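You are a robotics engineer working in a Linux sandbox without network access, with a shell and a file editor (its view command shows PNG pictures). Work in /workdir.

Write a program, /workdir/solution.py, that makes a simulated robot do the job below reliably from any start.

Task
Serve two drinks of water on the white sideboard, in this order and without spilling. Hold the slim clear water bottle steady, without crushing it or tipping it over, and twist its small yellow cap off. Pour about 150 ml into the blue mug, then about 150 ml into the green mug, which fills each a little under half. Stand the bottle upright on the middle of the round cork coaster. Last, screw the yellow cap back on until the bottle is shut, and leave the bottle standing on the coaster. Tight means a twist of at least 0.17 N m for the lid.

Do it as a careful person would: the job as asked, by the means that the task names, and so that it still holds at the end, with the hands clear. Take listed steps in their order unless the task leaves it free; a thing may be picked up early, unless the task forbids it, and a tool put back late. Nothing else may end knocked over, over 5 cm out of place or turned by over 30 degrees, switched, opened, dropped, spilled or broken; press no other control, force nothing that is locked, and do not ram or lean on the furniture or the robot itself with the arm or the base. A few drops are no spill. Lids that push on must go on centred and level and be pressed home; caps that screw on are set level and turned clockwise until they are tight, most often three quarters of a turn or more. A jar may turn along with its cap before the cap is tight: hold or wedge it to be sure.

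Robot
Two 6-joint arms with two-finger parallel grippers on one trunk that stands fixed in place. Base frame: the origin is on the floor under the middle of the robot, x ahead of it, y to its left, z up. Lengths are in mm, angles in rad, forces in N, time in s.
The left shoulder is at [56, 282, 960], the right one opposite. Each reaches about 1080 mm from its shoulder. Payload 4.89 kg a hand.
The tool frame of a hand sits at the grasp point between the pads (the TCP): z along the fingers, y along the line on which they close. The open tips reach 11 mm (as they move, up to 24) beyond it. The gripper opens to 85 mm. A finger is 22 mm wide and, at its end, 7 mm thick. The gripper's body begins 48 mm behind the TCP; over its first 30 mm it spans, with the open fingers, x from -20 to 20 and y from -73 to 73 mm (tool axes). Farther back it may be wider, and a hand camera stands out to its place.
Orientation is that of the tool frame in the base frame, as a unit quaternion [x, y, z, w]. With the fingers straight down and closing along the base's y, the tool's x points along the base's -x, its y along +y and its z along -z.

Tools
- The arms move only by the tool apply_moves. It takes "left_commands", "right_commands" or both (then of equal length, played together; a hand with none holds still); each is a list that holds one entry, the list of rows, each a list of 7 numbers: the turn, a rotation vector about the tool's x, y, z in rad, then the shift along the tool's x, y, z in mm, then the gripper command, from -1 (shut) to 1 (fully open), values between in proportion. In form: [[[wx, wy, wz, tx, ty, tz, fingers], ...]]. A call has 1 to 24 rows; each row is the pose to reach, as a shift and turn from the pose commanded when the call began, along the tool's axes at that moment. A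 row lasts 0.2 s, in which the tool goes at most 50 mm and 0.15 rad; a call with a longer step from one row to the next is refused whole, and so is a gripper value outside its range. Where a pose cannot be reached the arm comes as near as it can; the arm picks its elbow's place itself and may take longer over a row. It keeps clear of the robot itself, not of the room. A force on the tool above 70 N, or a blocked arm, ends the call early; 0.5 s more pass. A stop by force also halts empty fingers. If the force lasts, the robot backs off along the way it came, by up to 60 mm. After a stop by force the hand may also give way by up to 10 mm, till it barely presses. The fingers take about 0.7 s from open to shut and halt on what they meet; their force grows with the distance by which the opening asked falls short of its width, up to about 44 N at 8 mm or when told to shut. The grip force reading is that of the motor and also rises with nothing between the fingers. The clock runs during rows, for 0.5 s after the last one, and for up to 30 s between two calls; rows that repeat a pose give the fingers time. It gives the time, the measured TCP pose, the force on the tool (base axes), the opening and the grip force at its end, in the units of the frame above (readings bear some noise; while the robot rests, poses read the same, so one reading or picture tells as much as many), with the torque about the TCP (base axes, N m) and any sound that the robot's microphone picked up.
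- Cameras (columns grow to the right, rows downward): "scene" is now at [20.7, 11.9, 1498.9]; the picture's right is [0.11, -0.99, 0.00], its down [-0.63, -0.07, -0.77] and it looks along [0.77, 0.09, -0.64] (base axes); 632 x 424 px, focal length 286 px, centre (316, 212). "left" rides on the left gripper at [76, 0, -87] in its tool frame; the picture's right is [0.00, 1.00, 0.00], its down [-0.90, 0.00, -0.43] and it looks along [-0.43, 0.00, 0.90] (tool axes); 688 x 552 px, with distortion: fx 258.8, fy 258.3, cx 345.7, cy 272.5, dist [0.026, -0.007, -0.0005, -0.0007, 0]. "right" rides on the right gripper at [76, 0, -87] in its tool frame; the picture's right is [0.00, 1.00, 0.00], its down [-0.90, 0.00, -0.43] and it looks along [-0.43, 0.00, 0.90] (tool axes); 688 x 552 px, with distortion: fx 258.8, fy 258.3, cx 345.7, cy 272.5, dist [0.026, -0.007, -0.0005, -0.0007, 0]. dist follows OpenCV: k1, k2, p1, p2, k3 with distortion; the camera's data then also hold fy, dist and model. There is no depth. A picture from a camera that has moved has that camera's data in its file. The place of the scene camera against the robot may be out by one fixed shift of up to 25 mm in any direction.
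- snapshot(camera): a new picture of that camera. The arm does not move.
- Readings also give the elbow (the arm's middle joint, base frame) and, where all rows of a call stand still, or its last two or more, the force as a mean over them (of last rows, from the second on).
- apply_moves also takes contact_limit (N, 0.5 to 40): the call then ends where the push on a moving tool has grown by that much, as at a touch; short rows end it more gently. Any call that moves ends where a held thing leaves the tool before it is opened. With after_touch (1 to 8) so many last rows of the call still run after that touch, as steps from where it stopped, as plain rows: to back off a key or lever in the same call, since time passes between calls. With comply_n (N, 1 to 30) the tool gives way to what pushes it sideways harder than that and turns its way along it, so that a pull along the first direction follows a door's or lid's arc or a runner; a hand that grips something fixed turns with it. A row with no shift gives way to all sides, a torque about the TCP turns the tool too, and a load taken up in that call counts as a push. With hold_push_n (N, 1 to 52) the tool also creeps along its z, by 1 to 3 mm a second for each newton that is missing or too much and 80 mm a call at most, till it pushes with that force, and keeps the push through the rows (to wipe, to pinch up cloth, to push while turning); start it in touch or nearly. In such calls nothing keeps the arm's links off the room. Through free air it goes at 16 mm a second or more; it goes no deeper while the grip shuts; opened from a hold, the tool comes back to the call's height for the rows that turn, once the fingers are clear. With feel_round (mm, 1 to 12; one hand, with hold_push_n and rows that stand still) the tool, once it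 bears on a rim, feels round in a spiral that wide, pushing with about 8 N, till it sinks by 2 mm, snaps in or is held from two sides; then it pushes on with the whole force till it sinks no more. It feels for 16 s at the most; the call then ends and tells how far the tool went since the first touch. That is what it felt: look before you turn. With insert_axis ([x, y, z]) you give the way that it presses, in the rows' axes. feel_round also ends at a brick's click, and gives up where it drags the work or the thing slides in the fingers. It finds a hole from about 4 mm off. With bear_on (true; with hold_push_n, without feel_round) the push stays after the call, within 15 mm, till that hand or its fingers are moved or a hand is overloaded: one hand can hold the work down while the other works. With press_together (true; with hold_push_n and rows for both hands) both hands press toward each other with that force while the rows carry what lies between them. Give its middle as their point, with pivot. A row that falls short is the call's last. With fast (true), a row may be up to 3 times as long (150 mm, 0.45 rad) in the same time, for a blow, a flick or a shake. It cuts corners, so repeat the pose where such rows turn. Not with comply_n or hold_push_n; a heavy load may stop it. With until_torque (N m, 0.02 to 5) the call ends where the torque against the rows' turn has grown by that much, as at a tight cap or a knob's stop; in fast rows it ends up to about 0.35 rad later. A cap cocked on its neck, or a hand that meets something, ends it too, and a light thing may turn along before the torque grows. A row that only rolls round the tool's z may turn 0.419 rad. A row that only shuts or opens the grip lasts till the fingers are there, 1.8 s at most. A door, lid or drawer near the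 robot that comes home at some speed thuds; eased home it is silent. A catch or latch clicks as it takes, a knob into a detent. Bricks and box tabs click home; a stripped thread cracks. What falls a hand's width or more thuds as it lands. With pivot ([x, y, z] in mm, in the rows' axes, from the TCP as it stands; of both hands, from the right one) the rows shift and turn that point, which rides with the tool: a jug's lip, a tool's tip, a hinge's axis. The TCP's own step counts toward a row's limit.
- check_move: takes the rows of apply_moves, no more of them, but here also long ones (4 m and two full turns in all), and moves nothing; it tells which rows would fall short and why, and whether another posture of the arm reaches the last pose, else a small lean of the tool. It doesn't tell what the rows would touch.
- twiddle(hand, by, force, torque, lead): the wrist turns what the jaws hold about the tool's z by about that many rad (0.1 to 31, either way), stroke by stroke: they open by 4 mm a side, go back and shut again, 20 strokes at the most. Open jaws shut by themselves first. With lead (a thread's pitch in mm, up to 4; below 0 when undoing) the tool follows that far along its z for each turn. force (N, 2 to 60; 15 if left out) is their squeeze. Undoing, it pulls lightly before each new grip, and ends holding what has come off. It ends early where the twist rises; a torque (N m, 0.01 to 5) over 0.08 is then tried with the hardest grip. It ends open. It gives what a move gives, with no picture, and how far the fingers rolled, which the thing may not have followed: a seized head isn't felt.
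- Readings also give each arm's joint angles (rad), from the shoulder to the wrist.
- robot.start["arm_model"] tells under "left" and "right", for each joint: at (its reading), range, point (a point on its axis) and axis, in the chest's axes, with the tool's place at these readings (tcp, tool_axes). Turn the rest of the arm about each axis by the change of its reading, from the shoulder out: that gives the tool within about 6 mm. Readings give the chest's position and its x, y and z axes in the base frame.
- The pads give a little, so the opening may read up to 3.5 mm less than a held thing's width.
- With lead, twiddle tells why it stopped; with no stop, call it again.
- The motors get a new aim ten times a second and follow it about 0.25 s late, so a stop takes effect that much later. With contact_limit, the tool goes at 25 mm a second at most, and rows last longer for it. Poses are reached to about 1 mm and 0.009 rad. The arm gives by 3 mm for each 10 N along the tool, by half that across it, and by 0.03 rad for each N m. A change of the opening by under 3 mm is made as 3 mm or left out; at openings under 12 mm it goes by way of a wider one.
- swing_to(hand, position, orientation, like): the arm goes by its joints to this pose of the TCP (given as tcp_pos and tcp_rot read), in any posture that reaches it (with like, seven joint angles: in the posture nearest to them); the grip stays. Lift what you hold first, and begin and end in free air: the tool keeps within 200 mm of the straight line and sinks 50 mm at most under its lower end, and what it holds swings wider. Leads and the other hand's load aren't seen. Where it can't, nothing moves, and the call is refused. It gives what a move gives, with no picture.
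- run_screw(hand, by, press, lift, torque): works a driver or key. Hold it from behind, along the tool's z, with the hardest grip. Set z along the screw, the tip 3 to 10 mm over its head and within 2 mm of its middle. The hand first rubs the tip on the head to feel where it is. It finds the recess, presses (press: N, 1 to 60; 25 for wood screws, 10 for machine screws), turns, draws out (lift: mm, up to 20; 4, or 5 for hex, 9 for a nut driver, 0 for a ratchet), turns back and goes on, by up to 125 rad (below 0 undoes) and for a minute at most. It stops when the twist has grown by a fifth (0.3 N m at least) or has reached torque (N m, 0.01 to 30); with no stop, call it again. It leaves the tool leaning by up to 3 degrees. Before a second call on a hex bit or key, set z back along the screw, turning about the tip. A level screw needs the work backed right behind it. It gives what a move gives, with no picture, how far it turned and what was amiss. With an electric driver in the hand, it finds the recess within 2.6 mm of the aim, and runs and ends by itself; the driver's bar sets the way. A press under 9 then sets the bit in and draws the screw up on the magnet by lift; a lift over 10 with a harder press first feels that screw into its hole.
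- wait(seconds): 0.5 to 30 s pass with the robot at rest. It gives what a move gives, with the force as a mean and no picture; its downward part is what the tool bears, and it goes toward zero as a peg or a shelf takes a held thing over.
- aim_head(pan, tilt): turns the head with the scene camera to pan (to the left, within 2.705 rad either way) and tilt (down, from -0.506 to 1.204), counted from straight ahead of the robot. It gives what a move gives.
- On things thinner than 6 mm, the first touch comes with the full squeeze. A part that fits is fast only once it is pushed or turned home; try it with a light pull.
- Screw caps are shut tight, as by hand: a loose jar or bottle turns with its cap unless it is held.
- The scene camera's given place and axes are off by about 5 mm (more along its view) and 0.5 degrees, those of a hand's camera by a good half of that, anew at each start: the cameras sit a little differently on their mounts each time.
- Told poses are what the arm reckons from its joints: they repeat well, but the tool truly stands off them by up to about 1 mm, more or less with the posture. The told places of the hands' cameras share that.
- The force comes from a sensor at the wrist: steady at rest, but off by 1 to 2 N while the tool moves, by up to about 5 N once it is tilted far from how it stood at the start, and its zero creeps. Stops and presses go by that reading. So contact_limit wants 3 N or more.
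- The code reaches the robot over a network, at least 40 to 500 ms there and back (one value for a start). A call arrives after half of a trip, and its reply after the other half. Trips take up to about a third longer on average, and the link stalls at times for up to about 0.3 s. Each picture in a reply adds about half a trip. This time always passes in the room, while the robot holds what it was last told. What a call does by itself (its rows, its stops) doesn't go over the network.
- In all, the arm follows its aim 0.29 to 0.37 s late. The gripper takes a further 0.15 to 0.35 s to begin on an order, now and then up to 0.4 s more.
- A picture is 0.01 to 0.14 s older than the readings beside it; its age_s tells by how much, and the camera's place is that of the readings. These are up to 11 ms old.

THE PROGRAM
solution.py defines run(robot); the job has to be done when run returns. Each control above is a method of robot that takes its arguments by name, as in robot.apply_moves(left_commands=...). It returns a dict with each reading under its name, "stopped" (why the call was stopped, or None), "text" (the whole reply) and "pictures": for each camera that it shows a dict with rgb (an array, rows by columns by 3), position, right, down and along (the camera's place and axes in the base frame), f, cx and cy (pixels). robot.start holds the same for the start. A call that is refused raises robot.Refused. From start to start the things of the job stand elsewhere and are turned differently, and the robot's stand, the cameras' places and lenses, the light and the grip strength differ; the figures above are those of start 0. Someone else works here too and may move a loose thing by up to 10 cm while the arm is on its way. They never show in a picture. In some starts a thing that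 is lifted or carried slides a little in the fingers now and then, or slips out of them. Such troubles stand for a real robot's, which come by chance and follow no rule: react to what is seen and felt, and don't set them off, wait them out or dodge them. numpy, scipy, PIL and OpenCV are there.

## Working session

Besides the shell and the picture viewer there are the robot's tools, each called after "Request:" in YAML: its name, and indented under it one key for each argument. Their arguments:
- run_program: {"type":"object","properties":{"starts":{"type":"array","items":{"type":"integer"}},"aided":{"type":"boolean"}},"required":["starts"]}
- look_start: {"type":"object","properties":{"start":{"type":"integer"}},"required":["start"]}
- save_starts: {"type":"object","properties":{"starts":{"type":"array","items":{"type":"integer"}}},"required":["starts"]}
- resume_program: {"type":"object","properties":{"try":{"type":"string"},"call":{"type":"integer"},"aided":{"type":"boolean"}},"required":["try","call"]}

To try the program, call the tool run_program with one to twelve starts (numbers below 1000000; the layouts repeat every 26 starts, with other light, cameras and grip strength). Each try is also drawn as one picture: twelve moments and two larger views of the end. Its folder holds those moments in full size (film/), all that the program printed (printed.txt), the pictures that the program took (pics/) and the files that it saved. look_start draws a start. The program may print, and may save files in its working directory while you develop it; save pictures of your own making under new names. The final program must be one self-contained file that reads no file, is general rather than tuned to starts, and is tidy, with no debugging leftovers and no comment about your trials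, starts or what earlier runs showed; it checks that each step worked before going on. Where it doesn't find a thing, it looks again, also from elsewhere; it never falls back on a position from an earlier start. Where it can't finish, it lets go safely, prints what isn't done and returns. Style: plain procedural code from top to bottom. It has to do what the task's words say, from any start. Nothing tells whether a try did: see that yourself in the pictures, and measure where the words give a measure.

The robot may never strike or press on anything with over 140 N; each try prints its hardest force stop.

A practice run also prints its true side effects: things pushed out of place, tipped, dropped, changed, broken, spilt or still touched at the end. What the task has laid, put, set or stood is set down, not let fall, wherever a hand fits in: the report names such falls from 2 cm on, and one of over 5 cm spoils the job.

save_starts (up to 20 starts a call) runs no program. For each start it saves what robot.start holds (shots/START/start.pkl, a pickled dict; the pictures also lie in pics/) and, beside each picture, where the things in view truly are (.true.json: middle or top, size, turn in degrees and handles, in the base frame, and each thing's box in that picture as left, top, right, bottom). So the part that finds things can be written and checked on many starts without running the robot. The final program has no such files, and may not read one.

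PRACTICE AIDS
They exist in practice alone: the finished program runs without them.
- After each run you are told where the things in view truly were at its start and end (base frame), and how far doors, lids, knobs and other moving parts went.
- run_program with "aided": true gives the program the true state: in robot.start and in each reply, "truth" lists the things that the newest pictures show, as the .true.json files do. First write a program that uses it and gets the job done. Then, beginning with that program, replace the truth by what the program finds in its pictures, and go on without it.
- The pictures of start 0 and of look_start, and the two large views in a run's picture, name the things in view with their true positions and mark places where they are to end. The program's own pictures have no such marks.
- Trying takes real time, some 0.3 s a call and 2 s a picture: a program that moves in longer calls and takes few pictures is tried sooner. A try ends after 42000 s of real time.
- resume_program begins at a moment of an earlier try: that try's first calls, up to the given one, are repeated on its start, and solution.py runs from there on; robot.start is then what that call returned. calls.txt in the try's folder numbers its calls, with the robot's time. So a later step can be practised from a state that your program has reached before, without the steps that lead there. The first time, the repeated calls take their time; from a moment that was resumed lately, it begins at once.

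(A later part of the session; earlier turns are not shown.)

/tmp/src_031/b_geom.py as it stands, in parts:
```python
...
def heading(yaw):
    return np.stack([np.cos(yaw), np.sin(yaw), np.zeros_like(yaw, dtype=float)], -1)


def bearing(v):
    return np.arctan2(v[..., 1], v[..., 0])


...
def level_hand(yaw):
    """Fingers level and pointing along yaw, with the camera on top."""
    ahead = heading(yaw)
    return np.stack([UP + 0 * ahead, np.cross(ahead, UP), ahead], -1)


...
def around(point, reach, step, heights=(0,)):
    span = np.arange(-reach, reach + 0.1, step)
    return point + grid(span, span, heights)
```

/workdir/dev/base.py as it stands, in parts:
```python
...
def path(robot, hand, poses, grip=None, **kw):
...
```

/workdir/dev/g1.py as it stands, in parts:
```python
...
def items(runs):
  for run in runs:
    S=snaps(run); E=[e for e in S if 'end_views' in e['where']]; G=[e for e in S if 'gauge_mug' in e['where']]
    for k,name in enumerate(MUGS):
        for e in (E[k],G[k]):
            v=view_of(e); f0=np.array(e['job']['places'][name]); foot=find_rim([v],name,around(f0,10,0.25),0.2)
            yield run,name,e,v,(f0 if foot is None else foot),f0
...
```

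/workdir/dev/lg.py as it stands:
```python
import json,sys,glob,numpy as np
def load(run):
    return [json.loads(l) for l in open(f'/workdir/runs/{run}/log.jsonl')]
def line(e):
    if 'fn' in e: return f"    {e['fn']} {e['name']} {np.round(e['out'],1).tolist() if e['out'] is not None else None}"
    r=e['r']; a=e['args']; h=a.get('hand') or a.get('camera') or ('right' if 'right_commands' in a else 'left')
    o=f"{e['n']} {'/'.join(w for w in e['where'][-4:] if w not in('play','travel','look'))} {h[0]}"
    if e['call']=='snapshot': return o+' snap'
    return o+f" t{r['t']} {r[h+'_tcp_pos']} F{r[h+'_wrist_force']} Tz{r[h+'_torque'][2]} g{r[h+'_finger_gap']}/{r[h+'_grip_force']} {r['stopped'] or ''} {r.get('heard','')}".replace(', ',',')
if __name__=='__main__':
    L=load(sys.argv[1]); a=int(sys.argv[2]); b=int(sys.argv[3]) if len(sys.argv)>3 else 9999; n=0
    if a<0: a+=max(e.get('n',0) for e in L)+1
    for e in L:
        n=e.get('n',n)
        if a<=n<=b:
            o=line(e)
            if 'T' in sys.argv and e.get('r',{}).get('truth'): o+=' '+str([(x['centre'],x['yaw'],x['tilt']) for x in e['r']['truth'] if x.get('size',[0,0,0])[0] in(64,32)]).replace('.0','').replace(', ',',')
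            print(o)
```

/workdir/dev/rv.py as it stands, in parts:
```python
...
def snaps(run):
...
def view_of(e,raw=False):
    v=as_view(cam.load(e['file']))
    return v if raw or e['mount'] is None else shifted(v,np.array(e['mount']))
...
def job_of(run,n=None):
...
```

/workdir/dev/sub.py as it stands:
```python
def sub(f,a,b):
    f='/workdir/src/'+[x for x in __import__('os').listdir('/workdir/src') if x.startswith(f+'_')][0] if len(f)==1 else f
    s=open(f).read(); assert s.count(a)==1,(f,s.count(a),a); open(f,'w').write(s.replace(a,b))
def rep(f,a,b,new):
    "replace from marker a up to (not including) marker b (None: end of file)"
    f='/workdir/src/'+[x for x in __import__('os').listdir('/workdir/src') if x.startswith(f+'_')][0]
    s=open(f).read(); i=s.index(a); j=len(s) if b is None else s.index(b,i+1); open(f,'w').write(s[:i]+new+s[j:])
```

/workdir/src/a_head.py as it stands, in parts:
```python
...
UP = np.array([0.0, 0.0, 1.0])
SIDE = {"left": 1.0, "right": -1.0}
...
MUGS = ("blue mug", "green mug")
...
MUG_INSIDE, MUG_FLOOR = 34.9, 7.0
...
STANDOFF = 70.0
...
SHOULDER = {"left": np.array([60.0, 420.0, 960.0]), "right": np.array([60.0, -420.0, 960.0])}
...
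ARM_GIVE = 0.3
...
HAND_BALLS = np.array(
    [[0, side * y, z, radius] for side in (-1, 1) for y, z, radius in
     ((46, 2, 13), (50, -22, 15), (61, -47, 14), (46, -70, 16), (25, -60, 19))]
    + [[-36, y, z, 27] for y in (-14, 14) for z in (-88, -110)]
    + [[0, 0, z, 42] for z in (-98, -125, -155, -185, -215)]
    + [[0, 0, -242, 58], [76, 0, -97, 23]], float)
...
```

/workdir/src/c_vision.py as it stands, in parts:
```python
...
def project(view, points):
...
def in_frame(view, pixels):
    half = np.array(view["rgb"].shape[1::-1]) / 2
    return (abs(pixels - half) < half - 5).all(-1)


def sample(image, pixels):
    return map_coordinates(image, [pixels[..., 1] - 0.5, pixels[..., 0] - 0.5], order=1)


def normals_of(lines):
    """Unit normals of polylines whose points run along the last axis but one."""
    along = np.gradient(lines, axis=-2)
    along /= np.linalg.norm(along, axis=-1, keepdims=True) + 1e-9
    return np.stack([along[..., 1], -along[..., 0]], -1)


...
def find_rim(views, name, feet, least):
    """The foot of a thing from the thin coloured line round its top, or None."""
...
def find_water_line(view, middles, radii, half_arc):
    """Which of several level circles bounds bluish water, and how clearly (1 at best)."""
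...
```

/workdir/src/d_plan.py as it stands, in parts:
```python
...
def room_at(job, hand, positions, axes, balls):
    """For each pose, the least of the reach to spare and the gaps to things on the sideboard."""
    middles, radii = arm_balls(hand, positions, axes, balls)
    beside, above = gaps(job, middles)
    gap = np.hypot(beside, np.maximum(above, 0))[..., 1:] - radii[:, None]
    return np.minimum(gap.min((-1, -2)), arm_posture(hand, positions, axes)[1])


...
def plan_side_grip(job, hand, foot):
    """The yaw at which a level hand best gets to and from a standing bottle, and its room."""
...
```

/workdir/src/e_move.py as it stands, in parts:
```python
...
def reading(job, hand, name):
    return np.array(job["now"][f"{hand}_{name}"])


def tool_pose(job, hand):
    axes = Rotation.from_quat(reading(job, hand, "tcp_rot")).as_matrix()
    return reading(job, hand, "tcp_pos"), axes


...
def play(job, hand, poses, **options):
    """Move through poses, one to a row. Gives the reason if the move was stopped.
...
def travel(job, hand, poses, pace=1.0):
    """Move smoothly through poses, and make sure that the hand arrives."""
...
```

View /tmp/m.png

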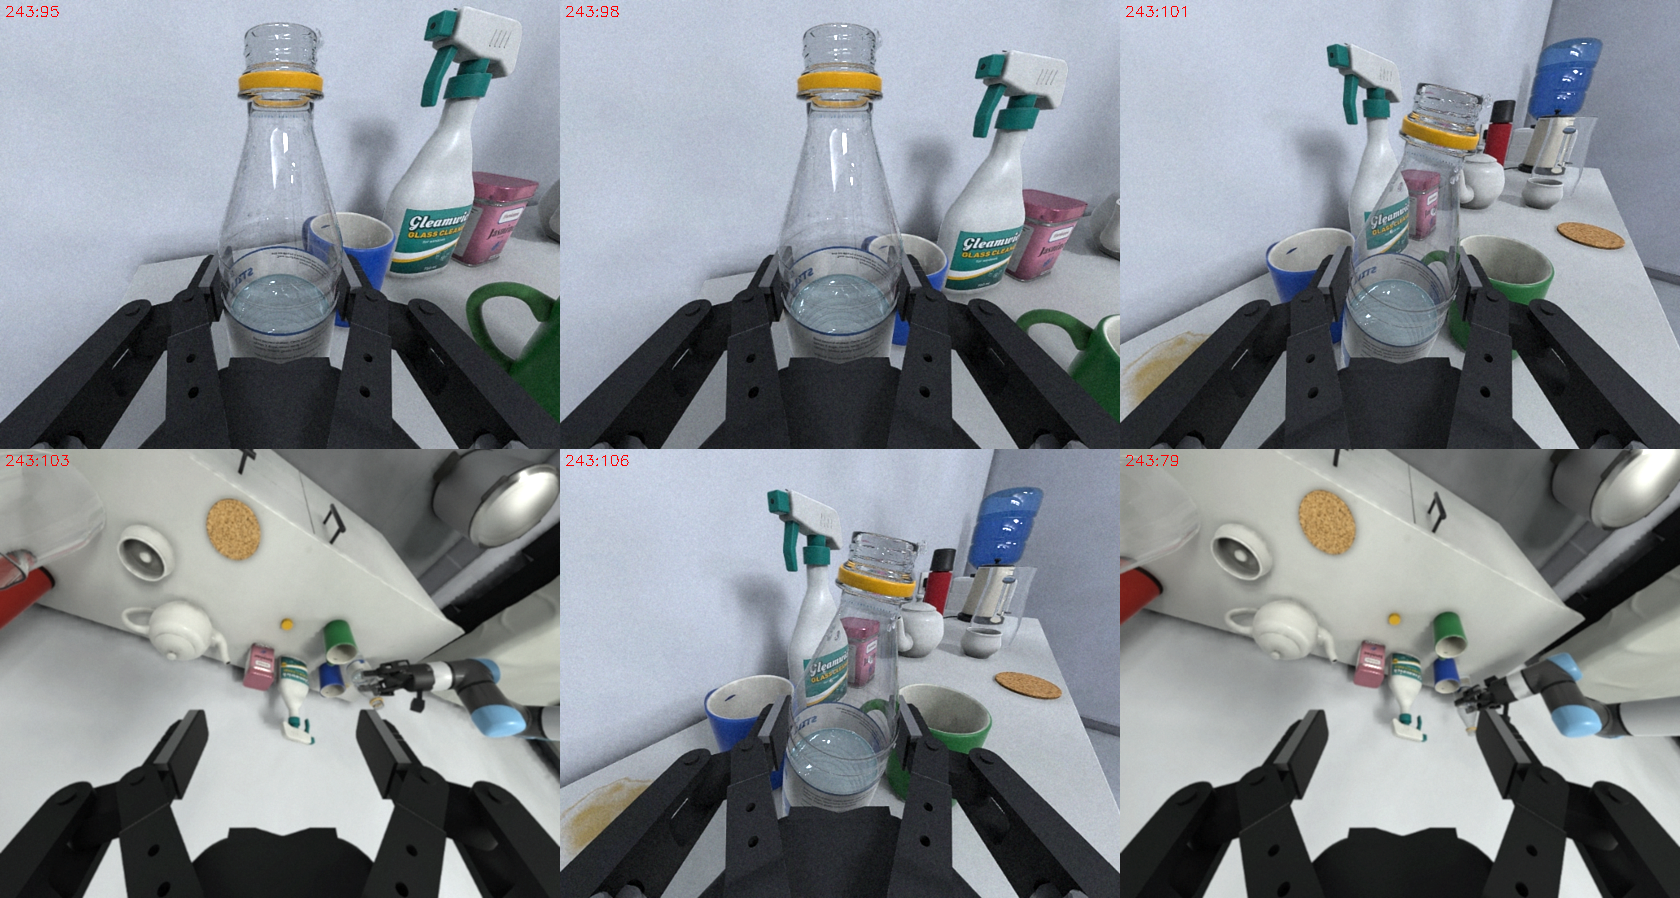

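```bash
cd /workdir; cat > /tmp/d.py <<'E'
exec(open('/workdir/dev/rv.py').read())
run='032_start243'
job=job_of(run,119)
print(job['places'])
for foot in (job['places']['open bottle'], np.array([834,-14,821.7]), np.array([860,30,821.7])):
  for hand in SIDE:
    print(hand, foot, plan_side_grip(job,hand,foot))
    turns = np.linspace(-1.4, 1.4, 15)
    yaws = bearing(foot - SHOULDER[hand]) + turns
    for gh in (112,120):
      backs = np.linspace(0, STANDOFF, 3)[:, None, None] * heading(yaws)
      print('  ',gh,room_at(job, hand, foot + UP * gh - backs, level_hand(yaws), HAND_BALLS).min(0))
E
python3 /tmp/d.py | head -40; dev/l 032_start243 112 122; dev/l 025_start195 60 110 | grep -n -i -B3 -A12 "stop" | head -60; cat runs/025_start195/printed.txt | head
```

```text
{'blue mug': array([944.7, -19.2, 821.7]), 'green mug': array([789.5, -93.2, 821.7]), 'coaster': array([ 656.5, -410. ,  821.7]), 'open bottle': array([820.6, -34.7, 820. ]), 'cap': array([ 818.7, -231.3,  821.7])}
left [820.6 -34.7 820. ] (np.float64(-0.5388188815322008), np.float64(0.3471999999999298))
   112 [ -70.2 -100.2 -106.7  -43.6    2.3    2.3    0.5    0.3    0.3    0.3   -3.6  -11.   -24.   -68.3 -117.6]
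   120 [ -69.1 -100.2 -106.7  -43.6   10.3   10.3    8.4    8.3    8.3    8.1    2.2  -11.   -24.   -68.3 -117.6]
right [820.6 -34.7 820. ] (np.float64(-0.13111418783837603), np.float64(0.3471999999999298))
   112 [-119.5  -70.7   -6.6    0.3    0.3   -3.6  -11.5  -24.5  -27.   -27.   -27.   -50.9 -113.7  -94.8  -58. ]
   120 [-119.5  -70.7   -6.6    8.3    7.9    1.7  -11.5  -24.5  -27.   -27.   -27.   -50.9 -113.7  -94.8  -58. ]
left [834.  -14.  821.7] (np.float64(-1.1110389393393025), np.float64(11.909070143425776))
   112 [ -71.1 -100.4 -106.4  -43.4   11.9    7.5    5.4    3.6    2.     2.     1.   -11.7  -27.   -68.2 -117.5]
   120 [ -70.  -100.4 -106.4  -43.4   17.9   14.5   13.    11.1   10.    10.     5.1  -11.7  -27.   -68.2 -117.5]
right [834.  -14.  821.7] (np.float64(0.08309244553687556), np.float64(1.016300000000001))
   112 [-118.2  -69.1   -5.2    2.     2.     1.   -11.2  -27.   -27.   -27.   -27.   -46.2 -109.1  -98.3  -58.6]
   120 [-118.2  -69.1   -5.2   10.    10.     5.6  -11.2  -27.   -27.   -27.   -27.   -46.2 -109.1  -98.3  -58. ]
left [860.   30.  821.7] (np.float64(-0.45359769610777173), np.float64(38.834973423865364))
   112 [ -73.6 -100.8 -105.9  -42.8   22.3   42.6   46.7   38.8   27.3   19.6    6.8    2.4  -11.3  -68.  -117.3]
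   120 [ -72.5 -100.8 -105.9  -42.8   22.3   45.5   49.5   41.9   31.2   24.3   13.7   10.   -11.3  -68.  -117.3]
right [860.   30.  821.7] (np.float64(-0.33761053968926225), np.float64(31.754225519948378))
   112 [-115.8  -66.1   -2.4   29.    20.6    8.4    3.    -7.1  -27.   -27.   -27.   -37.4 -100.6 -104.9  -99.9]
   120 [-115.8  -66.1   -2.4   32.8   25.1   15.    11.    -7.1  -27.   -27.   -27.   -37.4 -100.6 -104.9  -98.8]
112 free_bottle_hand/release_bottle l t228.6 [766.0,51.1,949.8] F[-1.8,-2.1,-3.6] Tz0.34 g85.1/0.1  
113 rest/hop l t232.5 [641.3,332.1,1241.2] F[-3.3,0.0,0.5] Tz0.07 g85.1/0.0  
114 work_through/free_bottle_hand/release_bottle/rest l t236.4 [579.8,270.4,1241.3] F[-0.5,-1.3,-0.2] Tz0.08 g85.1/0.2  
115 pour/aim_at_mug/look_again l snap
116 pour/aim_at_mug/look_again r snap
    find ['blue mug'] [946.2, -20.0, 821.7]
    find ['coaster'] [656.8, -410.4, 821.7]
    find ['green mug'] [787.1, -98.5, 821.7]
117 take_bottle/reach_round_bottle/look_again l snap
118 take_bottle/reach_round_bottle/look_again r snap
    find ['blue mug'] [946.2, -20.0, 821.7]
    find ['coaster'] [656.9, -410.4, 821.7]
    find ['green mug'] [787.1, -98.5, 821.7]
119 hold_firmly/take_bottle/reach_round_bottle/rest l t242.1 [639.5,330.0,1241.4] F[-3.8,0.0,0.8] Tz0.09 g85.1/0.2  
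120 rest/hop r t243.8 [580.1,-269.9,1241.5] F[0.0,-0.8,0.6] Tz0.07 g85.1/0.1  
121 free_bottle_hand/release_bottle/set_fingers l t245.2 [639.5,330.0,1241.5] F[-3.9,0.0,1.2] Tz0.08 g85.1/0.1  
122 free_bottle_hand/release_bottle l t246.7 [639.5,330.0,1241.5] F[-3.8,0.2,1.0] Tz0.06 g85.1/0.0  
1-60 put_cap_down/hop r t157.4 [720.9,150.4,860.6] F[0.2,0.1,0.8] Tz0.02 g31.7/20.3  
2:61 open_bottle/put_cap_down/lower_to_touch r t161.8 [721.6,150.4,844.7] F[0.2,-0.1,1.1] Tz0.01 g31.7/20.4 STOP 19  force 
3-62 put_cap_down/let_go_of_cap/set_fingers r t163.5 [721.6,150.4,844.7] F[0.4,0.1,0.6] Tz0.02 g49.7/0.2  
4-63 put_cap_down/let_go_of_cap r t165.0 [721.7,150.4,869.8] F[0.5,0.2,-0.3] Tz0.01 g49.7/0.0  
5-64 rest/hop r t169.3 [580.2,-269.1,1239.9] F[-0.1,-0.7,-0.5] Tz0.05 g85.3/0.2  
6-65 pour/aim_at_mug/look_again l snap
7-66 pour/aim_at_mug/look_again r snap
8-    find ['blue mug'] [692.5, 354.7, 819.3]
9-    find ['green mug'] [843.0, 34.1, 819.3]
10-    find ['coaster'] [772.0, -280.3, 819.3]
11-67 take_bottle/reach_round_bottle/look_again l snap
12-68 take_bottle/reach_round_bottle/look_again r snap
13-    find ['blue mug'] [692.5, 354.5, 819.3]
14-    find ['green mug'] [842.9, 34.3, 819.3]
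blue mug water 413 asked 150 weighed 164
The blue mug holds about 148 ml.
at 140 ['aim_at_mug', 'carry', 'travel'] Trouble: stopped in row 5 (left hand): the held thing left the tool; the commanded pose is now the measured one
green mug water 263 asked 150 weighed 153
The green mug holds about 142 ml.
at 262 ['close_bottle', 'set_cap_on'] Trouble: the cap has slid in the fingers
```

```bash
cd /workdir; cat > /tmp/d.py <<'E'
exec(open('/workdir/dev/rv.py').read())
import collections
C=collections.Counter(); F=[]
for run in sorted(os.listdir('runs')):
    if run<'025' or not os.path.exists(f'runs/{run}/log.jsonl'): continue
    fz=[]
    for e in load(run):
        if 'job' in e and e.get('call') not in ('snapshot',None) and e['job']['holder']:
            h=e['job']['holder']; o=e['job']['opening'][h]
            C[(o,round(e['r'][h+'_finger_gap']-o,1))]+=1
            if e['job']['lifted'] and not e['r'].get('stopped'): fz.append(e['r'][h+'_wrist_force'][2])
    if fz: F.append((run[-3:],max(fz)))
print(sorted(C.items())); print(F)
E
python3 /tmp/d.py | head -40
cat > /tmp/a.py <<'E'
import pickle,numpy as np
np.set_printoptions(precision=2,suppress=True,linewidth=200)
D=pickle.load(open('/tmp/gb.pkl','rb'))
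print(len(D))
M={'old':lambda S:np.tanh(((S[2]-S[-2])@[-1,0,1])/.05)}
for c in ((.1,.03),(.13,.03),(.13,.05),(.15,.06),(.17,.05),(.17,.08),(.2,.07)):
  for s in (.015,.025,.04):
    M[f'dist{c}{s}']=lambda S,c=c,s=s:np.tanh((np.linalg.norm(np.diff(S[-2])-c,axis=-1)-np.linalg.norm(np.diff(S[2])-c,axis=-1))/s)
for k,f in M.items():
    R=[]
    for run,am,S in D:
        c=f(S).mean(1); t=abs(am-411)<14; R.append((c[t].max(),c[~t].max(),am[t][c[t].argmax()],am[~t][c[~t].argmax()]))
    R=np.array(R); print(k,'true min %.2f med %.2f false max %.2f med %.2f, min margin %.2f'%(R[:,0].min(),np.median(R[:,0]),R[:,1].max(),np.median(R[:,1]),(R[:,0]-R[:,1]).min()),R[:,2].min().round(),R[:,2].max().round(),R[R[:,1].argmax(),3].round())
E
python3 /tmp/a.py | head -40
```

```text
[((54, 0.3), 1), ((54, 1.5), 30), ((54, 2.0), 49), ((54, 2.1), 68), ((54, 2.3), 74), ((54, 2.4), 244), ((54, 2.5), 58), ((54, 2.7), 68), ((54, 2.8), 166), ((54, 2.9), 36), ((54, 3.0), 65), ((54, 3.2), 261), ((54, 3.3), 22), ((54, 3.4), 5), ((54, 3.5), 1), ((54, 3.6), 152), ((54, 3.7), 109), ((54, 4.0), 57), ((54, 4.1), 18), ((54, 4.3), 39), ((57, -0.2), 2), ((57, 0.5), 1), ((57, 1.3), 60), ((57, 1.4), 41), ((57, 1.5), 63), ((57, 1.7), 7), ((57, 1.8), 149), ((57, 1.9), 68), ((57, 2.1), 152), ((57, 2.2), 70), ((57, 2.3), 95), ((57, 2.5), 23), ((57, 2.6), 16), ((57, 2.7), 94), ((57, 3.1), 2), ((57, 6.4), 1)]
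[('188', -5.3), ('194', 8.8), ('195', 5.2), ('207', 2.5), ('194', -4.3), ('199', -5.8), ('202', -5.4), ('207', 3.8), ('194', -3.5), ('199', -5.5), ('202', -5.1), ('207', 1.6), ('211', 0.1), ('213', 2.0), ('214', 3.0), ('216', -3.4), ('220', -2.1), ('221', -0.1), ('222', 1.5), ('225', 0.1), ('230', -3.4), ('231', -1.3), ('232', -1.0), ('233', 1.2), ('234', -3.4), ('235', -0.9), ('236', -0.7), ('238', 1.8), ('241', -0.4), ('243', 26.7), ('244', -3.1), ('245', -3.9), ('249', -3.5), ('250', -0.1), ('252', 0.1), ('253', 8.6)]
44
old true min 0.38 med 0.72 false max 0.52 med 0.26, min margin -0.14 410.0 423.0 316.0
dist(0.1, 0.03)0.015 true min 0.74 med 0.90 false max 0.50 med 0.26, min margin 0.39 410.0 413.0 311.0
dist(0.1, 0.03)0.025 true min 0.70 med 0.84 false max 0.45 med 0.24, min margin 0.34 410.0 413.0 311.0
dist(0.1, 0.03)0.04 true min 0.60 med 0.74 false max 0.39 med 0.21, min margin 0.27 409.0 414.0 321.0
dist(0.13, 0.03)0.015 true min 0.62 med 0.91 false max 0.51 med 0.27, min margin 0.21 410.0 414.0 312.0
dist(0.13, 0.03)0.025 true min 0.59 med 0.86 false max 0.45 med 0.23, min margin 0.19 410.0 413.0 321.0
dist(0.13, 0.03)0.04 true min 0.52 med 0.77 false max 0.40 med 0.21, min margin 0.15 409.0 413.0 321.0
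dist(0.13, 0.05)0.015 true min 0.68 med 0.92 false max 0.53 med 0.28, min margin 0.26 409.0 414.0 312.0
dist(0.13, 0.05)0.025 true min 0.64 med 0.85 false max 0.48 med 0.25, min margin 0.25 410.0 413.0 312.0
dist(0.13, 0.05)0.04 true min 0.58 med 0.75 false max 0.41 med 0.22, min margin 0.20 410.0 413.0 312.0
dist(0.15, 0.06)0.015 true min 0.67 med 0.91 false max 0.53 med 0.29, min margin 0.22 409.0 414.0 312.0
dist(0.15, 0.06)0.025 true min 0.62 med 0.85 false max 0.48 med 0.25, min margin 0.21 409.0 413.0 312.0
dist(0.15, 0.06)0.04 true min 0.55 med 0.74 false max 0.41 med 0.23, min margin 0.17 410.0 413.0 312.0
dist(0.17, 0.05)0.015 true min 0.59 med 0.91 false max 0.52 med 0.28, min margin 0.16 409.0 414.0 312.0
dist(0.17, 0.05)0.025 true min 0.56 med 0.85 false max 0.47 med 0.24, min margin 0.15 410.0 413.0 312.0
dist(0.17, 0.05)0.04 true min 0.50 med 0.76 false max 0.41 med 0.22, min margin 0.12 410.0 413.0 320.0
dist(0.17, 0.08)0.015 true min 0.65 med 0.88 false max 0.55 med 0.29, min margin 0.12 409.0 414.0 313.0
dist(0.17, 0.08)0.025 true min 0.57 med 0.84 false max 0.49 med 0.25, min margin 0.12 410.0 413.0 313.0
dist(0.17, 0.08)0.04 true min 0.48 med 0.73 false max 0.42 med 0.23, min margin 0.11 410.0 413.0 312.0
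dist(0.2, 0.07)0.015 true min 0.57 med 0.90 false max 0.55 med 0.29, min margin 0.13 409.0 414.0 313.0
dist(0.2, 0.07)0.025 true min 0.54 med 0.85 false max 0.48 med 0.25, min margin 0.13 410.0 413.0 313.0
dist(0.2, 0.07)0.04 true min 0.48 med 0.76 false max 0.41 med 0.22, min margin 0.10 410.0 413.0 312.0
```

```bash
cd /workdir; sed -i 's/^for c in .*/for c in ((.07,.02),(.08,.02),(.09,.02),(.09,.03),(.1,.03),(.1,.04),(.11,.035)):/; s/for s in (.015,.025,.04)/for s in (.008,.015)/' /tmp/a.py; python3 /tmp/a.py | head -40; cat dev/gm.py
```

```text
44
old true min 0.38 med 0.72 false max 0.52 med 0.26, min margin -0.14 410.0 423.0 316.0
dist(0.07, 0.02)0.008 true min 0.63 med 0.88 false max 0.50 med 0.30, min margin 0.29 409.0 419.0 311.0
dist(0.07, 0.02)0.015 true min 0.61 med 0.83 false max 0.48 med 0.25, min margin 0.34 409.0 417.0 311.0
dist(0.08, 0.02)0.008 true min 0.72 med 0.90 false max 0.51 med 0.30, min margin 0.38 410.0 416.0 319.0
dist(0.08, 0.02)0.015 true min 0.66 med 0.87 false max 0.47 med 0.26, min margin 0.38 410.0 417.0 311.0
dist(0.09, 0.02)0.008 true min 0.77 med 0.91 false max 0.52 med 0.31, min margin 0.40 410.0 415.0 319.0
dist(0.09, 0.02)0.015 true min 0.74 med 0.88 false max 0.48 med 0.26, min margin 0.39 410.0 415.0 311.0
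dist(0.09, 0.03)0.008 true min 0.75 med 0.92 false max 0.54 med 0.31, min margin 0.36 409.0 415.0 319.0
dist(0.09, 0.03)0.015 true min 0.72 med 0.89 false max 0.49 med 0.27, min margin 0.37 409.0 415.0 311.0
dist(0.1, 0.03)0.008 true min 0.78 med 0.93 false max 0.55 med 0.31, min margin 0.36 410.0 414.0 319.0
dist(0.1, 0.03)0.015 true min 0.74 med 0.90 false max 0.50 med 0.26, min margin 0.39 410.0 413.0 311.0
dist(0.1, 0.04)0.008 true min 0.77 med 0.93 false max 0.56 med 0.32, min margin 0.29 409.0 413.0 312.0
dist(0.1, 0.04)0.015 true min 0.73 med 0.89 false max 0.52 med 0.27, min margin 0.32 410.0 413.0 312.0
dist(0.11, 0.035)0.008 true min 0.75 med 0.95 false max 0.56 med 0.31, min margin 0.34 410.0 414.0 312.0
dist(0.11, 0.035)0.015 true min 0.72 med 0.91 false max 0.51 med 0.27, min margin 0.34 410.0 413.0 312.0
# gm.py RUNS: draws the mug gauge on its pictures -> /tmp/m.png
exec(open('/workdir/dev/rv.py').read())
T=[]
for run in sys.argv[1:]:
    for e in snaps(run):
        if 'water_in_mug' in e['where']:
            job=job_of(run,e['n']); name=[m for m in MUGS if job['served'][m]>0][-1]; v=view_of(e)
            am=np.arange(30.,280); mid=job['places'][name]+np.outer(MUG_FLOOR+1000*am/(np.pi*MUG_INSIDE**2),UP)
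            b,c=find_water_line(v,mid,MUG_INSIDE,.7)
            P=project(v,mid[b]+MUG_INSIDE*heading(bearing(mid[0]-v['position'])+np.linspace(-.9,.9,7)))
            x,y=P.mean(0).astype(int); x=np.clip(x,75,613)
            im=np.array(Image.open(e['file']).convert('RGB').crop((x-75,y-75,x+75,y+75)).resize((330,330),Image.BICUBIC)).astype(float); im=np.clip(im*230/np.percentile(im,90),0,255).astype('uint8')
            for p in (P-[x-75,y-75])*2.2: cv2.circle(im,tuple(int(k) for k in p),1,(255,0,0),-1)
            cv2.putText(im,'%s:%d %.0f %.2f'%(run[-3:],e['n'],am[b],c),(4,16),0,.5,(255,0,0),1); T.append(im); print(run,e['n'],name,am[b],'%.2f'%c,job['hold'],job['holder'],'%.0f'%job['water'])
T+=[0*T[0]]*(-len(T)%4)
Image.fromarray(np.vstack([np.hstack(T[i:i+4]) for i in range(0,len(T),4)])).save('/tmp/m.png')
```

```bash
cd /workdir; cat > /tmp/d.py <<'E'
exec(open('/workdir/dev/rv.py').read())
def prof(view, middles, radii, half_arc, kind):
    angles = bearing(middles[0] - view["position"]) + np.linspace(-half_arc, half_arc, 90)
    pixels = project(view, middles[:, None] + np.multiply.outer(radii, heading(angles)))
    step = 2 * normals_of(pixels)
    if kind==0: tint = np.log((view["rgb"][..., 2] + 0.02) / (view["rgb"][..., 0] + 0.02))/.05
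    else: tint=-np.linalg.norm(np.diff(np.log(view['rgb']+.02))-kind,axis=-1)/.015
    rise = sample(tint, pixels + step) - sample(tint, pixels - step)
    shown = in_frame(view, pixels)
    return (np.tanh(rise) * shown).sum(1) / np.maximum(shown.sum(1), 45), pixels, step
for run in sorted(os.listdir('runs')):
    if run<'031' or not os.path.exists(f'runs/{run}/log.jsonl'): continue
    for e in snaps(run):
        if 'water_in_mug' in e['where']:
            job=job_of(run,e['n']); name=[m for m in MUGS if job['served'][m]>0][-1]; v=view_of(e)
            foot = find_rim([v], name, around(job["places"][name], 14, 0.5), 0.2)
            if foot is None: print(run,e['n'],'no rim'); continue
            am=np.arange(30.,280); mid=foot+np.outer(MUG_FLOOR+1000*am/(np.pi*MUG_INSIDE**2),UP)
            out=[]
            for kind in (0,(.1,.03)):
                c,P,S=prof(v,mid,MUG_INSIDE,.7,kind); b=c.argmax(); far=abs(am-am[b])>30
                out.append('%3.0f %.2f (2nd %3.0f %.2f)'%(am[b],c[b],am[far][c[far].argmax()],c[far].max()))
            L=np.diff(np.log(v['rgb']+.02))
            print(run[-3:],e['n'],name[:4],' | '.join(out),[round(float(np.median(sample(L[...,k],P[b]+s*S[b]))),2) for s in (1,-1) for k in (0,1)])
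E
python3 /tmp/d.py | head -60
```

```text
211 79 blue 152 0.98 (2nd  80 0.13) | 152 1.00 (2nd  87 0.18) [0.06, -0.05, -0.03, -0.08]
211 114 gree 147 0.97 (2nd 189 0.09) | 147 1.00 (2nd  30 0.19) [0.05, -0.05, -0.02, -0.1]
213 85 blue 153 0.99 (2nd  46 0.22) | 153 1.00 (2nd  46 0.54) [0.04, -0.02, -0.03, -0.06]
213 99 gree 142 0.99 (2nd  55 0.45) | 142 1.00 (2nd  56 0.71) [0.06, -0.04, -0.03, -0.09]
214 81 blue 153 0.99 (2nd  82 0.23) | 154 1.00 (2nd  67 0.68) [0.04, -0.02, -0.05, -0.08]
214 96 gree 146 0.99 (2nd  58 0.38) | 146 1.00 (2nd  58 0.76) [0.05, -0.02, -0.04, -0.09]
216 81 blue 148 0.99 (2nd  50 0.30) | 148 1.00 (2nd  33 0.21) [0.04, -0.03, -0.05, -0.07]
216 96 gree 148 0.98 (2nd  51 0.50) | 148 1.00 (2nd  50 0.23) [0.04, -0.04, -0.04, -0.09]
220 113 blue 149 0.99 (2nd  76 0.31) | 149 1.00 (2nd  75 0.35) [0.05, -0.04, -0.03, -0.1]
220 146 gree 154 0.99 (2nd  84 0.18) | 153 1.00 (2nd  84 0.32) [0.06, -0.04, -0.02, -0.1]
221 109 blue 155 0.98 (2nd  59 0.18) | 155 1.00 (2nd  31 0.32) [0.07, -0.04, -0.04, -0.07]
221 123 gree 142 0.99 (2nd  55 0.25) | 142 1.00 (2nd  53 0.32) [0.07, -0.06, -0.03, -0.1]
222 84 blue 157 1.00 (2nd  86 0.23) | 158 1.00 (2nd  87 0.44) [0.09, -0.05, -0.03, -0.09]
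222 99 gree 144 0.99 (2nd  55 0.20) | 145 1.00 (2nd  55 0.37) [0.07, -0.05, -0.02, -0.1]
225 78 blue 154 0.99 (2nd  78 0.16) | 154 1.00 (2nd  98 0.28) [0.07, -0.05, -0.04, -0.08]
225 93 gree 144 0.97 (2nd 231 0.13) | 144 1.00 (2nd 230 0.23) [0.03, -0.03, -0.02, -0.08]
230 84 blue 153 0.99 (2nd  84 0.23) | 154 1.00 (2nd  83 0.38) [0.06, -0.07, -0.05, -0.09]
230 98 gree 148 0.99 (2nd  75 0.26) | 149 1.00 (2nd  77 0.44) [0.06, -0.08, -0.05, -0.11]
231 74 blue 156 0.98 (2nd  74 0.19) | 157 1.00 (2nd  76 0.26) [0.05, -0.03, -0.03, -0.07]
231 88 gree 143 0.98 (2nd  44 0.18) | 142 1.00 (2nd  42 0.23) [0.06, -0.04, -0.02, -0.08]
232 175 blue 157 0.97 (2nd  91 0.19) | 156 1.00 (2nd  63 0.42) [0.06, -0.04, -0.03, -0.06]
232 189 gree 141 0.95 (2nd  70 0.23) | 142 1.00 (2nd  49 0.39) [0.04, -0.05, -0.03, -0.08]
233 80 blue 152 0.99 (2nd  65 0.13) | 152 1.00 (2nd  30 0.45) [0.05, -0.03, -0.05, -0.06]
233 123 gree 157 0.64 (2nd 120 0.25) | 158 0.80 (2nd  30 0.46) [-0.01, -0.05, -0.03, -0.08]
233 125 gree 160 0.72 (2nd  98 0.10) |  55 0.47 (2nd 188 0.18) [0.77, -0.62, 0.78, -0.69]
234 76 blue 156 0.99 (2nd  84 0.26) | 156 1.00 (2nd  84 0.50) [0.07, -0.04, -0.06, -0.06]
234 92 gree 146 0.99 (2nd  45 0.23) | 147 1.00 (2nd  91 0.24) [0.08, -0.06, -0.03, -0.09]
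235 88 blue 158 0.98 (2nd  64 0.33) | 158 1.00 (2nd  65 0.44) [0.08, -0.04, -0.02, -0.07]
235 104 gree 137 0.99 (2nd  71 0.32) | 138 1.00 (2nd  71 0.50) [0.08, -0.06, -0.01, -0.11]
236 82 blue 152 0.97 (2nd  91 0.22) | 152 1.00 (2nd  88 0.50) [0.04, -0.04, -0.05, -0.07]
236 98 gree 149 0.98 (2nd  88 0.20) | 149 1.00 (2nd  87 0.35) [0.05, -0.04, -0.03, -0.07]
238 86 blue 154 0.94 (2nd  70 0.22) | 155 1.00 (2nd  49 0.52) [0.01, 0.01, -0.05, -0.02]
238 107 gree 147 0.98 (2nd  78 0.18) | 147 1.00 (2nd  53 0.36) [0.02, 0.0, -0.05, -0.04]
241 107 blue 152 1.00 (2nd  74 0.41) | 153 1.00 (2nd  81 0.44) [0.08, -0.04, -0.03, -0.07]
241 140 gree 151 0.99 (2nd  49 0.50) | 152 1.00 (2nd  51 0.75) [0.08, -0.06, -0.02, -0.09]
243 76 blue 148 0.99 (2nd  88 0.32) | 148 1.00 (2nd  88 0.37) [0.07, -0.02, -0.04, -0.07]
244 78 blue 151 1.00 (2nd  93 0.18) | 152 1.00 (2nd  43 0.10) [0.04, -0.0, -0.07, -0.06]
244 94 gree 146 0.99 (2nd  46 0.13) | 146 1.00 (2nd  35 0.26) [0.04, -0.02, -0.06, -0.08]
245 82 blue 158 0.96 (2nd  76 0.14) | 158 1.00 (2nd  76 0.22) [0.06, -0.05, -0.03, -0.07]
245 96 gree 145 0.97 (2nd  52 0.22) | 146 1.00 (2nd  52 0.29) [0.06, -0.07, -0.02, -0.1]
249 84 blue 146 1.00 (2nd  77 0.26) | 146 1.00 (2nd  77 0.44) [0.09, -0.05, -0.02, -0.11]
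249 99 gree 148 1.00 (2nd  76 0.37) | 148 1.00 (2nd  78 0.60) [0.1, -0.06, -0.01, -0.12]
250 88 blue 153 0.99 (2nd  30 0.28) | 154 1.00 (2nd  30 0.49) [0.05, -0.04, -0.05, -0.08]
250 104 gree 148 0.99 (2nd  80 0.25) | 148 1.00 (2nd  82 0.42) [0.06, -0.05, -0.04, -0.09]
252 81 blue 152 0.99 (2nd  68 0.27) | 154 1.00 (2nd  74 0.25) [0.05, 0.0, -0.02, -0.05]
252 115 gree 147 0.99 (2nd  81 0.31) | 147 1.00 (2nd  32 0.59) [0.07, -0.0, -0.0, -0.07]
253 79 blue 237 0.99 (2nd  36 0.19) | 238 1.00 (2nd  35 0.31) [0.06, -0.05, -0.04, -0.08]
253 116 gree 155 0.99 (2nd  42 0.18) | 155 1.00 (2nd  41 0.28) [0.05, -0.06, -0.03, -0.11]
```

```bash
cd /workdir; cp -r src /tmp/src_032; cat > /tmp/e.py <<'E'
import sys; sys.path.insert(0,'dev'); from sub import sub,rep
rep('c','def find_water_line','def find_sideboard','''def find_water_line(view, tint, middles, radii, half_arc):
    """Which of several level circles bounds the tint of water, and how clearly (1 at best)."""
    angles = bearing(middles[0] - view["position"]) + np.linspace(-half_arc, half_arc, 90)
    pixels = project(view, middles[:, None] + np.multiply.outer(radii, heading(angles)))
    step = 2 * normals_of(pixels)
    rise = sample(tint, pixels + step) - sample(tint, pixels - step)
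    shown = in_frame(view, pixels)
    contrast = (np.tanh(rise) * shown).sum(1) / np.maximum(shown.sum(1), 45)
    return contrast.argmax(), contrast.max()


''')
sub('f','''    best, contrast = find_water_line(view, middles[enough], radii[enough] - 1, np.pi)
    return amounts[enough][best] if contrast > 0.45 else None''','''    tint = -np.linalg.norm(np.diff(np.log(view["rgb"] + 0.02)) - WATER_TINT, axis=2) / 0.015
    best, contrast = find_water_line(view, tint, middles[enough], radii[enough] - 1, np.pi)
    return amounts[enough][best] if contrast > 0.62 else None''')
sub('f','''    best, contrast = find_water_line(view, foot + np.outer(heights, UP), MUG_INSIDE, 0.7)''','''    tint = np.log((view["rgb"][..., 2] + 0.02) / (view["rgb"][..., 0] + 0.02)) / 0.05
    best, contrast = find_water_line(view, tint, foot + np.outer(heights, UP), MUG_INSIDE, 0.7)''')
sub('a','''BOTTLE_WIDTH = 64.0
''','''BOTTLE_WIDTH = 64.0
WATER_TINT = (0.1, 0.03)  # logarithms of green over red and of blue over green
''')
# ease_off for either hand, raise_hand
rep('i','def ease_off','def lower_cap_on','')
sub('i','        ease_off(job)\n','        ease_off(job, "right")\n')
sub('i','''    position, axes = tool_pose(job, "right")
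    travel(job, "right", [(position + UP * 25, axes)], 0.3)
''','''    raise_hand(job, "right", 25)
''')
sub('e','''def lower_to_touch''','''def raise_hand(job, hand, height):
    position, axes = tool_pose(job, hand)
    travel(job, hand, [(position + UP * height, axes)], 0.3)


def ease_off(job, hand):
    """Take the push off a hand, whose arm has given way under it."""
    for _ in range(5):
        position, axes = tool_pose(job, hand)
        push = max(reading(job, hand, "wrist_force")[2], 0)
        play(job, hand, [(position + UP * ARM_GIVE * push, axes)])
        if push < 7:
            break


def lower_to_touch''')
E
python3 /tmp/e.py; cat dev/sub.py; grep -n "ease_off\|find_water_line" src/* dev/o_*.py | head -20; dev/l 032_start253 79 116
```

```text
def sub(f,a,b):
    f='/workdir/src/'+[x for x in __import__('os').listdir('/workdir/src') if x.startswith(f+'_')][0] if len(f)==1 else f
    s=open(f).read(); assert s.count(a)==1,(f,s.count(a),a); open(f,'w').write(s.replace(a,b))
def rep(f,a,b,new):
    "replace from marker a up to (not including) marker b (None: end of file)"
    f='/workdir/src/'+[x for x in __import__('os').listdir('/workdir/src') if x.startswith(f+'_')][0]
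    s=open(f).read(); i=s.index(a); j=len(s) if b is None else s.index(b,i+1); open(f,'w').write(s[:i]+new+s[j:])
src/c_vision.py:234:def find_water_line(view, tint, middles, radii, half_arc):
src/e_move.py:148:def ease_off(job, hand):
src/f_look.py:120:    best, contrast = find_water_line(view, tint, middles[enough], radii[enough] - 1, np.pi)
src/f_look.py:134:    best, contrast = find_water_line(view, tint, foot + np.outer(heights, UP), MUG_INSIDE, 0.7)
src/i_cap.py:269:        ease_off(job, "right")
79 pour/gauge_mug/water_in_mug l snap
    water_in_mug ['blue mug'] 237.0
80 pour/tilt_bottle l t185.9 [925.0,152.9,941.4] F[-1.4,4.8,6.6] Tz-0.57 g58.3/5.8  
81 pour/aim_at_mug/look_again l snap
82 pour/aim_at_mug/look_again r snap
    find ['blue mug'] [886.3, 73.8, 814.3]
    find ['green mug'] [856.7, -210.8, 814.3]
    find ['coaster'] [721.2, -90.4, 814.3]
83 aim_at_mug/hold_firmly/measure_hold l snap
    find ['open bottle'] [-6.2, 0.1, -117.3]
    free_spot [] [904.8, 184.5, 814.3]
84 rest/hop r t189.4 [580.1,-270.0,1235.0] F[-0.6,-0.9,0.6] Tz0.04 g85.2/0.0  
85 carry_over/carry l t191.9 [909.3,180.3,952.0] F[-1.0,6.1,7.1] Tz-0.53 g58.3/5.2  
86 stand_nearby/set_bottle_down/measure_hold l snap
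    find ['open bottle'] [-6.8, 0.3, -117.7]
87 set_bottle_down/settle l t194.1 [899.1,191.3,937.7] F[-1.0,5.5,7.2] Tz-0.47 g58.3/5.4  
88 set_bottle_down/settle l t195.6 [898.0,191.4,938.3] F[-0.9,5.6,7.0] Tz-0.49 g58.3/5.4  
89 stand_nearby/set_bottle_down/lower_to_touch l t199.1 [898.0,191.2,931.5] F[-0.3,5.8,8.7] Tz-0.53 g58.3/5.0 STOP 14  force 
90 hold_firmly/grip_afresh/set_fingers l t201.1 [898.0,191.2,931.4] F[-0.5,5.7,8.2] Tz-0.53 g70.4/0.0  
91 hold_firmly/grip_afresh/set_fingers l t202.8 [898.0,191.2,931.5] F[-0.9,5.9,8.4] Tz-0.51 g85.2/0.1  
92 hold_firmly/grip_afresh/centre_on_bottle l snap
    find ['open bottle'] [903.4, 186.8, 814.0]
93 grip_afresh/centre_on_bottle l t204.8 [903.1,187.1,925.8] F[-1.0,5.5,8.4] Tz-0.48 g85.2/0.1  
94 hold_firmly/grip_afresh/centre_on_bottle l snap
    find ['open bottle'] [903.5, 187.4, 814.1]
95 grip_afresh/centre_on_bottle l t206.8 [903.1,187.1,926.0] F[-0.8,5.8,8.4] Tz-0.52 g85.2/0.1  
96 grip_afresh/grip_bottle/set_fingers l t208.9 [903.0,187.1,926.0] F[-1.2,6.1,8.5] Tz-0.51 g66.3/0.0  
97 aim_at_mug/hold_firmly/grip_afresh/grip_bottle l t210.3 [903.0,187.1,926.0] F[-1.0,5.8,8.3] Tz-0.5 g66.3/0.1  
98 grip_afresh/grip_bottle/set_fingers l t212.2 [903.0,187.2,926.1] F[-1.6,6.3,8.5] Tz-0.48 g58.3/5.2  
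99 aim_at_mug/hold_firmly/grip_afresh/grip_bottle l t213.7 [903.0,187.2,926.1] F[-1.4,6.0,8.9] Tz-0.47 g58.3/4.6  
100 grip_afresh/grip_bottle/set_fingers l t215.6 [902.9,187.3,926.1] F[-1.6,6.1,8.9] Tz-0.48 g56.4/11.5  
101 aim_at_mug/hold_firmly/grip_afresh/grip_bottle l t217.0 [902.9,187.3,926.1] F[-1.6,6.0,9.0] Tz-0.47 g56.4/12.0  
102 grip_afresh/grip_bottle/measure_hold l snap
    find ['open bottle'] [-1.2, 0.2, -112.4]
    plan_pour ['green mug'] [-0.7, -1.0]
103 rest/hop r t221.4 [580.0,-697.4,1234.1] F[-0.3,-0.5,1.3] Tz0.0 g85.2/0.0  
104 aim_at_mug/carry l t223.1 [903.1,187.4,954.6] F[-1.3,5.6,6.3] Tz-0.48 g56.4/11.9  
105 aim_at_mug/carry/measure_hold l snap
    find ['open bottle'] [-1.1, 0.2, -112.1]
106 aim_at_mug/carry l t229.3 [684.7,-235.5,954.6] F[-0.8,6.4,6.5] Tz-0.48 g56.4/11.7  
107 aim_at_mug/carry l t232.6 [800.5,-283.7,937.0] F[-0.7,5.4,7.1] Tz-0.55 g56.4/11.4  
108 pour/aim_at_mug/look_again l snap
109 pour/aim_at_mug/look_again r snap
    find ['blue mug'] None
    find ['blue mug'] None
    find ['green mug'] None
    find ['green mug'] None
    find ['coaster'] None
    find ['coaster'] None
110 pour/aim_at_mug l t237.1 [799.8,-283.2,955.2] F[-1.1,5.4,6.7] Tz-0.53 g56.4/12.2  
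111 pour/aim_at_mug/measure_hold l snap
    find ['open bottle'] [-1.2, -0.1, -112.5]
112 tip_out/tilt_bottle l t241.1 [783.9,-301.2,930.4] F[-0.6,5.8,6.4] Tz-0.62 g56.4/11.7  
113 work_through/pour/tip_out l t246.8 [785.2,-299.2,942.0] F[-0.8,5.7,8.6] Tz-0.58 g56.4/11.5  
114 tip_out/tilt_bottle l t250.3 [798.2,-283.9,955.6] F[-0.7,5.8,8.2] Tz-0.61 g56.4/10.7  
115 work_through/pour/gauge_mug/water_in_mug l t253.1 [798.0,-284.1,955.7] F[-0.7,5.7,8.3] Tz-0.6 g56.4/11.6  
116 pour/gauge_mug/water_in_mug l snap
    water_in_mug ['green mug'] 155.0
```

```bash
cd /workdir; cat > /tmp/d.py <<'E'
exec(open('/workdir/dev/rv.py').read())
for run in sorted(os.listdir('runs')):
    if run<'031' or not os.path.exists(f'runs/{run}/log.jsonl'): continue
    L=[e for e in load(run) if 'job' in e and e.get('call') not in ('snapshot',None)]
    tw=[i for i,e in enumerate(L) if 'twist' in e['where']]
    if not tw: continue
    i=tw[-1]
    print(run[-3:],L[i]['job']['holder'],' '.join('%s:%.2f'%(e['where'][-2][:6],e['r']['right_torque'][2]) for e in L[i-2:i+4]), 'turned %.1f'%L[i+1]['job']['turned'])
E
python3 /tmp/d.py | head -60; python3 dev/lg.py 032_start253 | grep " l t" | awk '{print $1,$6,$7}' | head -24 | tr '\n' ';'
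```

```text
211 left set_fi:0.00 twist:-0.28 twist:0.02 set_fi:0.00 travel:-0.01 travel:0.03 turned 4.6
213 left set_fi:0.01 twist:-0.08 twist:0.06 set_fi:0.01 travel:-0.01 travel:0.07 turned 5.8
214 left set_fi:0.01 twist:-0.29 twist:0.07 set_fi:0.02 travel:0.02 travel:0.02 turned 4.7
216 left set_fi:-0.03 twist:-0.31 twist:0.00 set_fi:-0.03 travel:-0.03 travel:-0.14 turned 4.6
220 None set_fi:0.00 twist:-0.02 twist:0.02 set_fi:0.01 travel:-0.02 travel:0.08 turned 6.9
221 left set_fi:0.00 twist:-0.30 twist:0.04 set_fi:0.00 travel:-0.01 travel:0.00 turned 5.2
222 left set_fi:-0.03 twist:-0.29 twist:0.00 set_fi:-0.01 travel:-0.03 travel:-0.03 turned 4.6
225 left set_fi:0.05 twist:-0.26 twist:0.12 set_fi:0.01 travel:0.00 travel:0.00 turned 4.6
230 left set_fi:-0.03 twist:-0.28 twist:0.01 set_fi:-0.01 travel:-0.03 travel:-0.05 turned 4.6
231 None set_fi:0.00 twist:-0.04 twist:-0.01 set_fi:0.00 travel:-0.01 travel:-0.04 turned 5.7
232 left set_fi:0.02 twist:-0.29 twist:0.02 set_fi:0.01 travel:-0.01 travel:-0.05 turned 6.0
233 left set_fi:0.00 twist:-0.26 twist:0.05 set_fi:0.00 travel:-0.03 travel:-0.01 turned 7.7
234 left set_fi:-0.01 twist:-0.31 twist:0.04 set_fi:-0.01 travel:-0.01 travel:-0.04 turned 4.6
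235 left set_fi:-0.04 twist:-0.29 twist:0.05 set_fi:-0.02 travel:-0.03 travel:-0.11 turned 4.6
236 left set_fi:0.00 twist:-0.24 twist:0.02 set_fi:0.01 travel:-0.01 travel:0.05 turned 4.6
238 left set_fi:0.00 twist:-0.31 twist:-0.01 set_fi:-0.01 travel:-0.02 travel:0.10 turned 4.6
241 left set_fi:-0.01 twist:-0.29 twist:0.08 set_fi:0.01 travel:-0.01 travel:0.00 turned 4.6
244 left set_fi:-0.03 twist:-0.29 twist:-0.01 set_fi:-0.01 travel:-0.03 travel:0.05 turned 4.6
245 left set_fi:-0.02 twist:-0.29 twist:0.05 set_fi:-0.01 travel:-0.01 travel:0.00 turned 4.6
249 left set_fi:0.00 twist:-0.30 twist:0.00 set_fi:-0.01 travel:0.01 travel:0.08 turned 4.6
250 left set_fi:0.01 twist:-0.31 twist:0.06 set_fi:-0.01 travel:-0.01 travel:-0.10 turned 4.7
252 left set_fi:0.00 twist:-0.32 twist:0.07 set_fi:0.03 travel:-0.02 travel:-0.07 turned 4.6
253 left set_fi:0.00 twist:-0.29 twist:0.05 set_fi:0.01 travel:0.00 travel:-0.01 turned 4.6Traceback (most recent call last):
  File "/workdir/dev/lg.py", line 11, in <module>
    L=load(sys.argv[1]); a=int(sys.argv[2]); b=int(sys.argv[3]) if len(sys.argv)>3 else 9999; n=0
                               ~~~~~~~~^^^
IndexError: list index out of range
```

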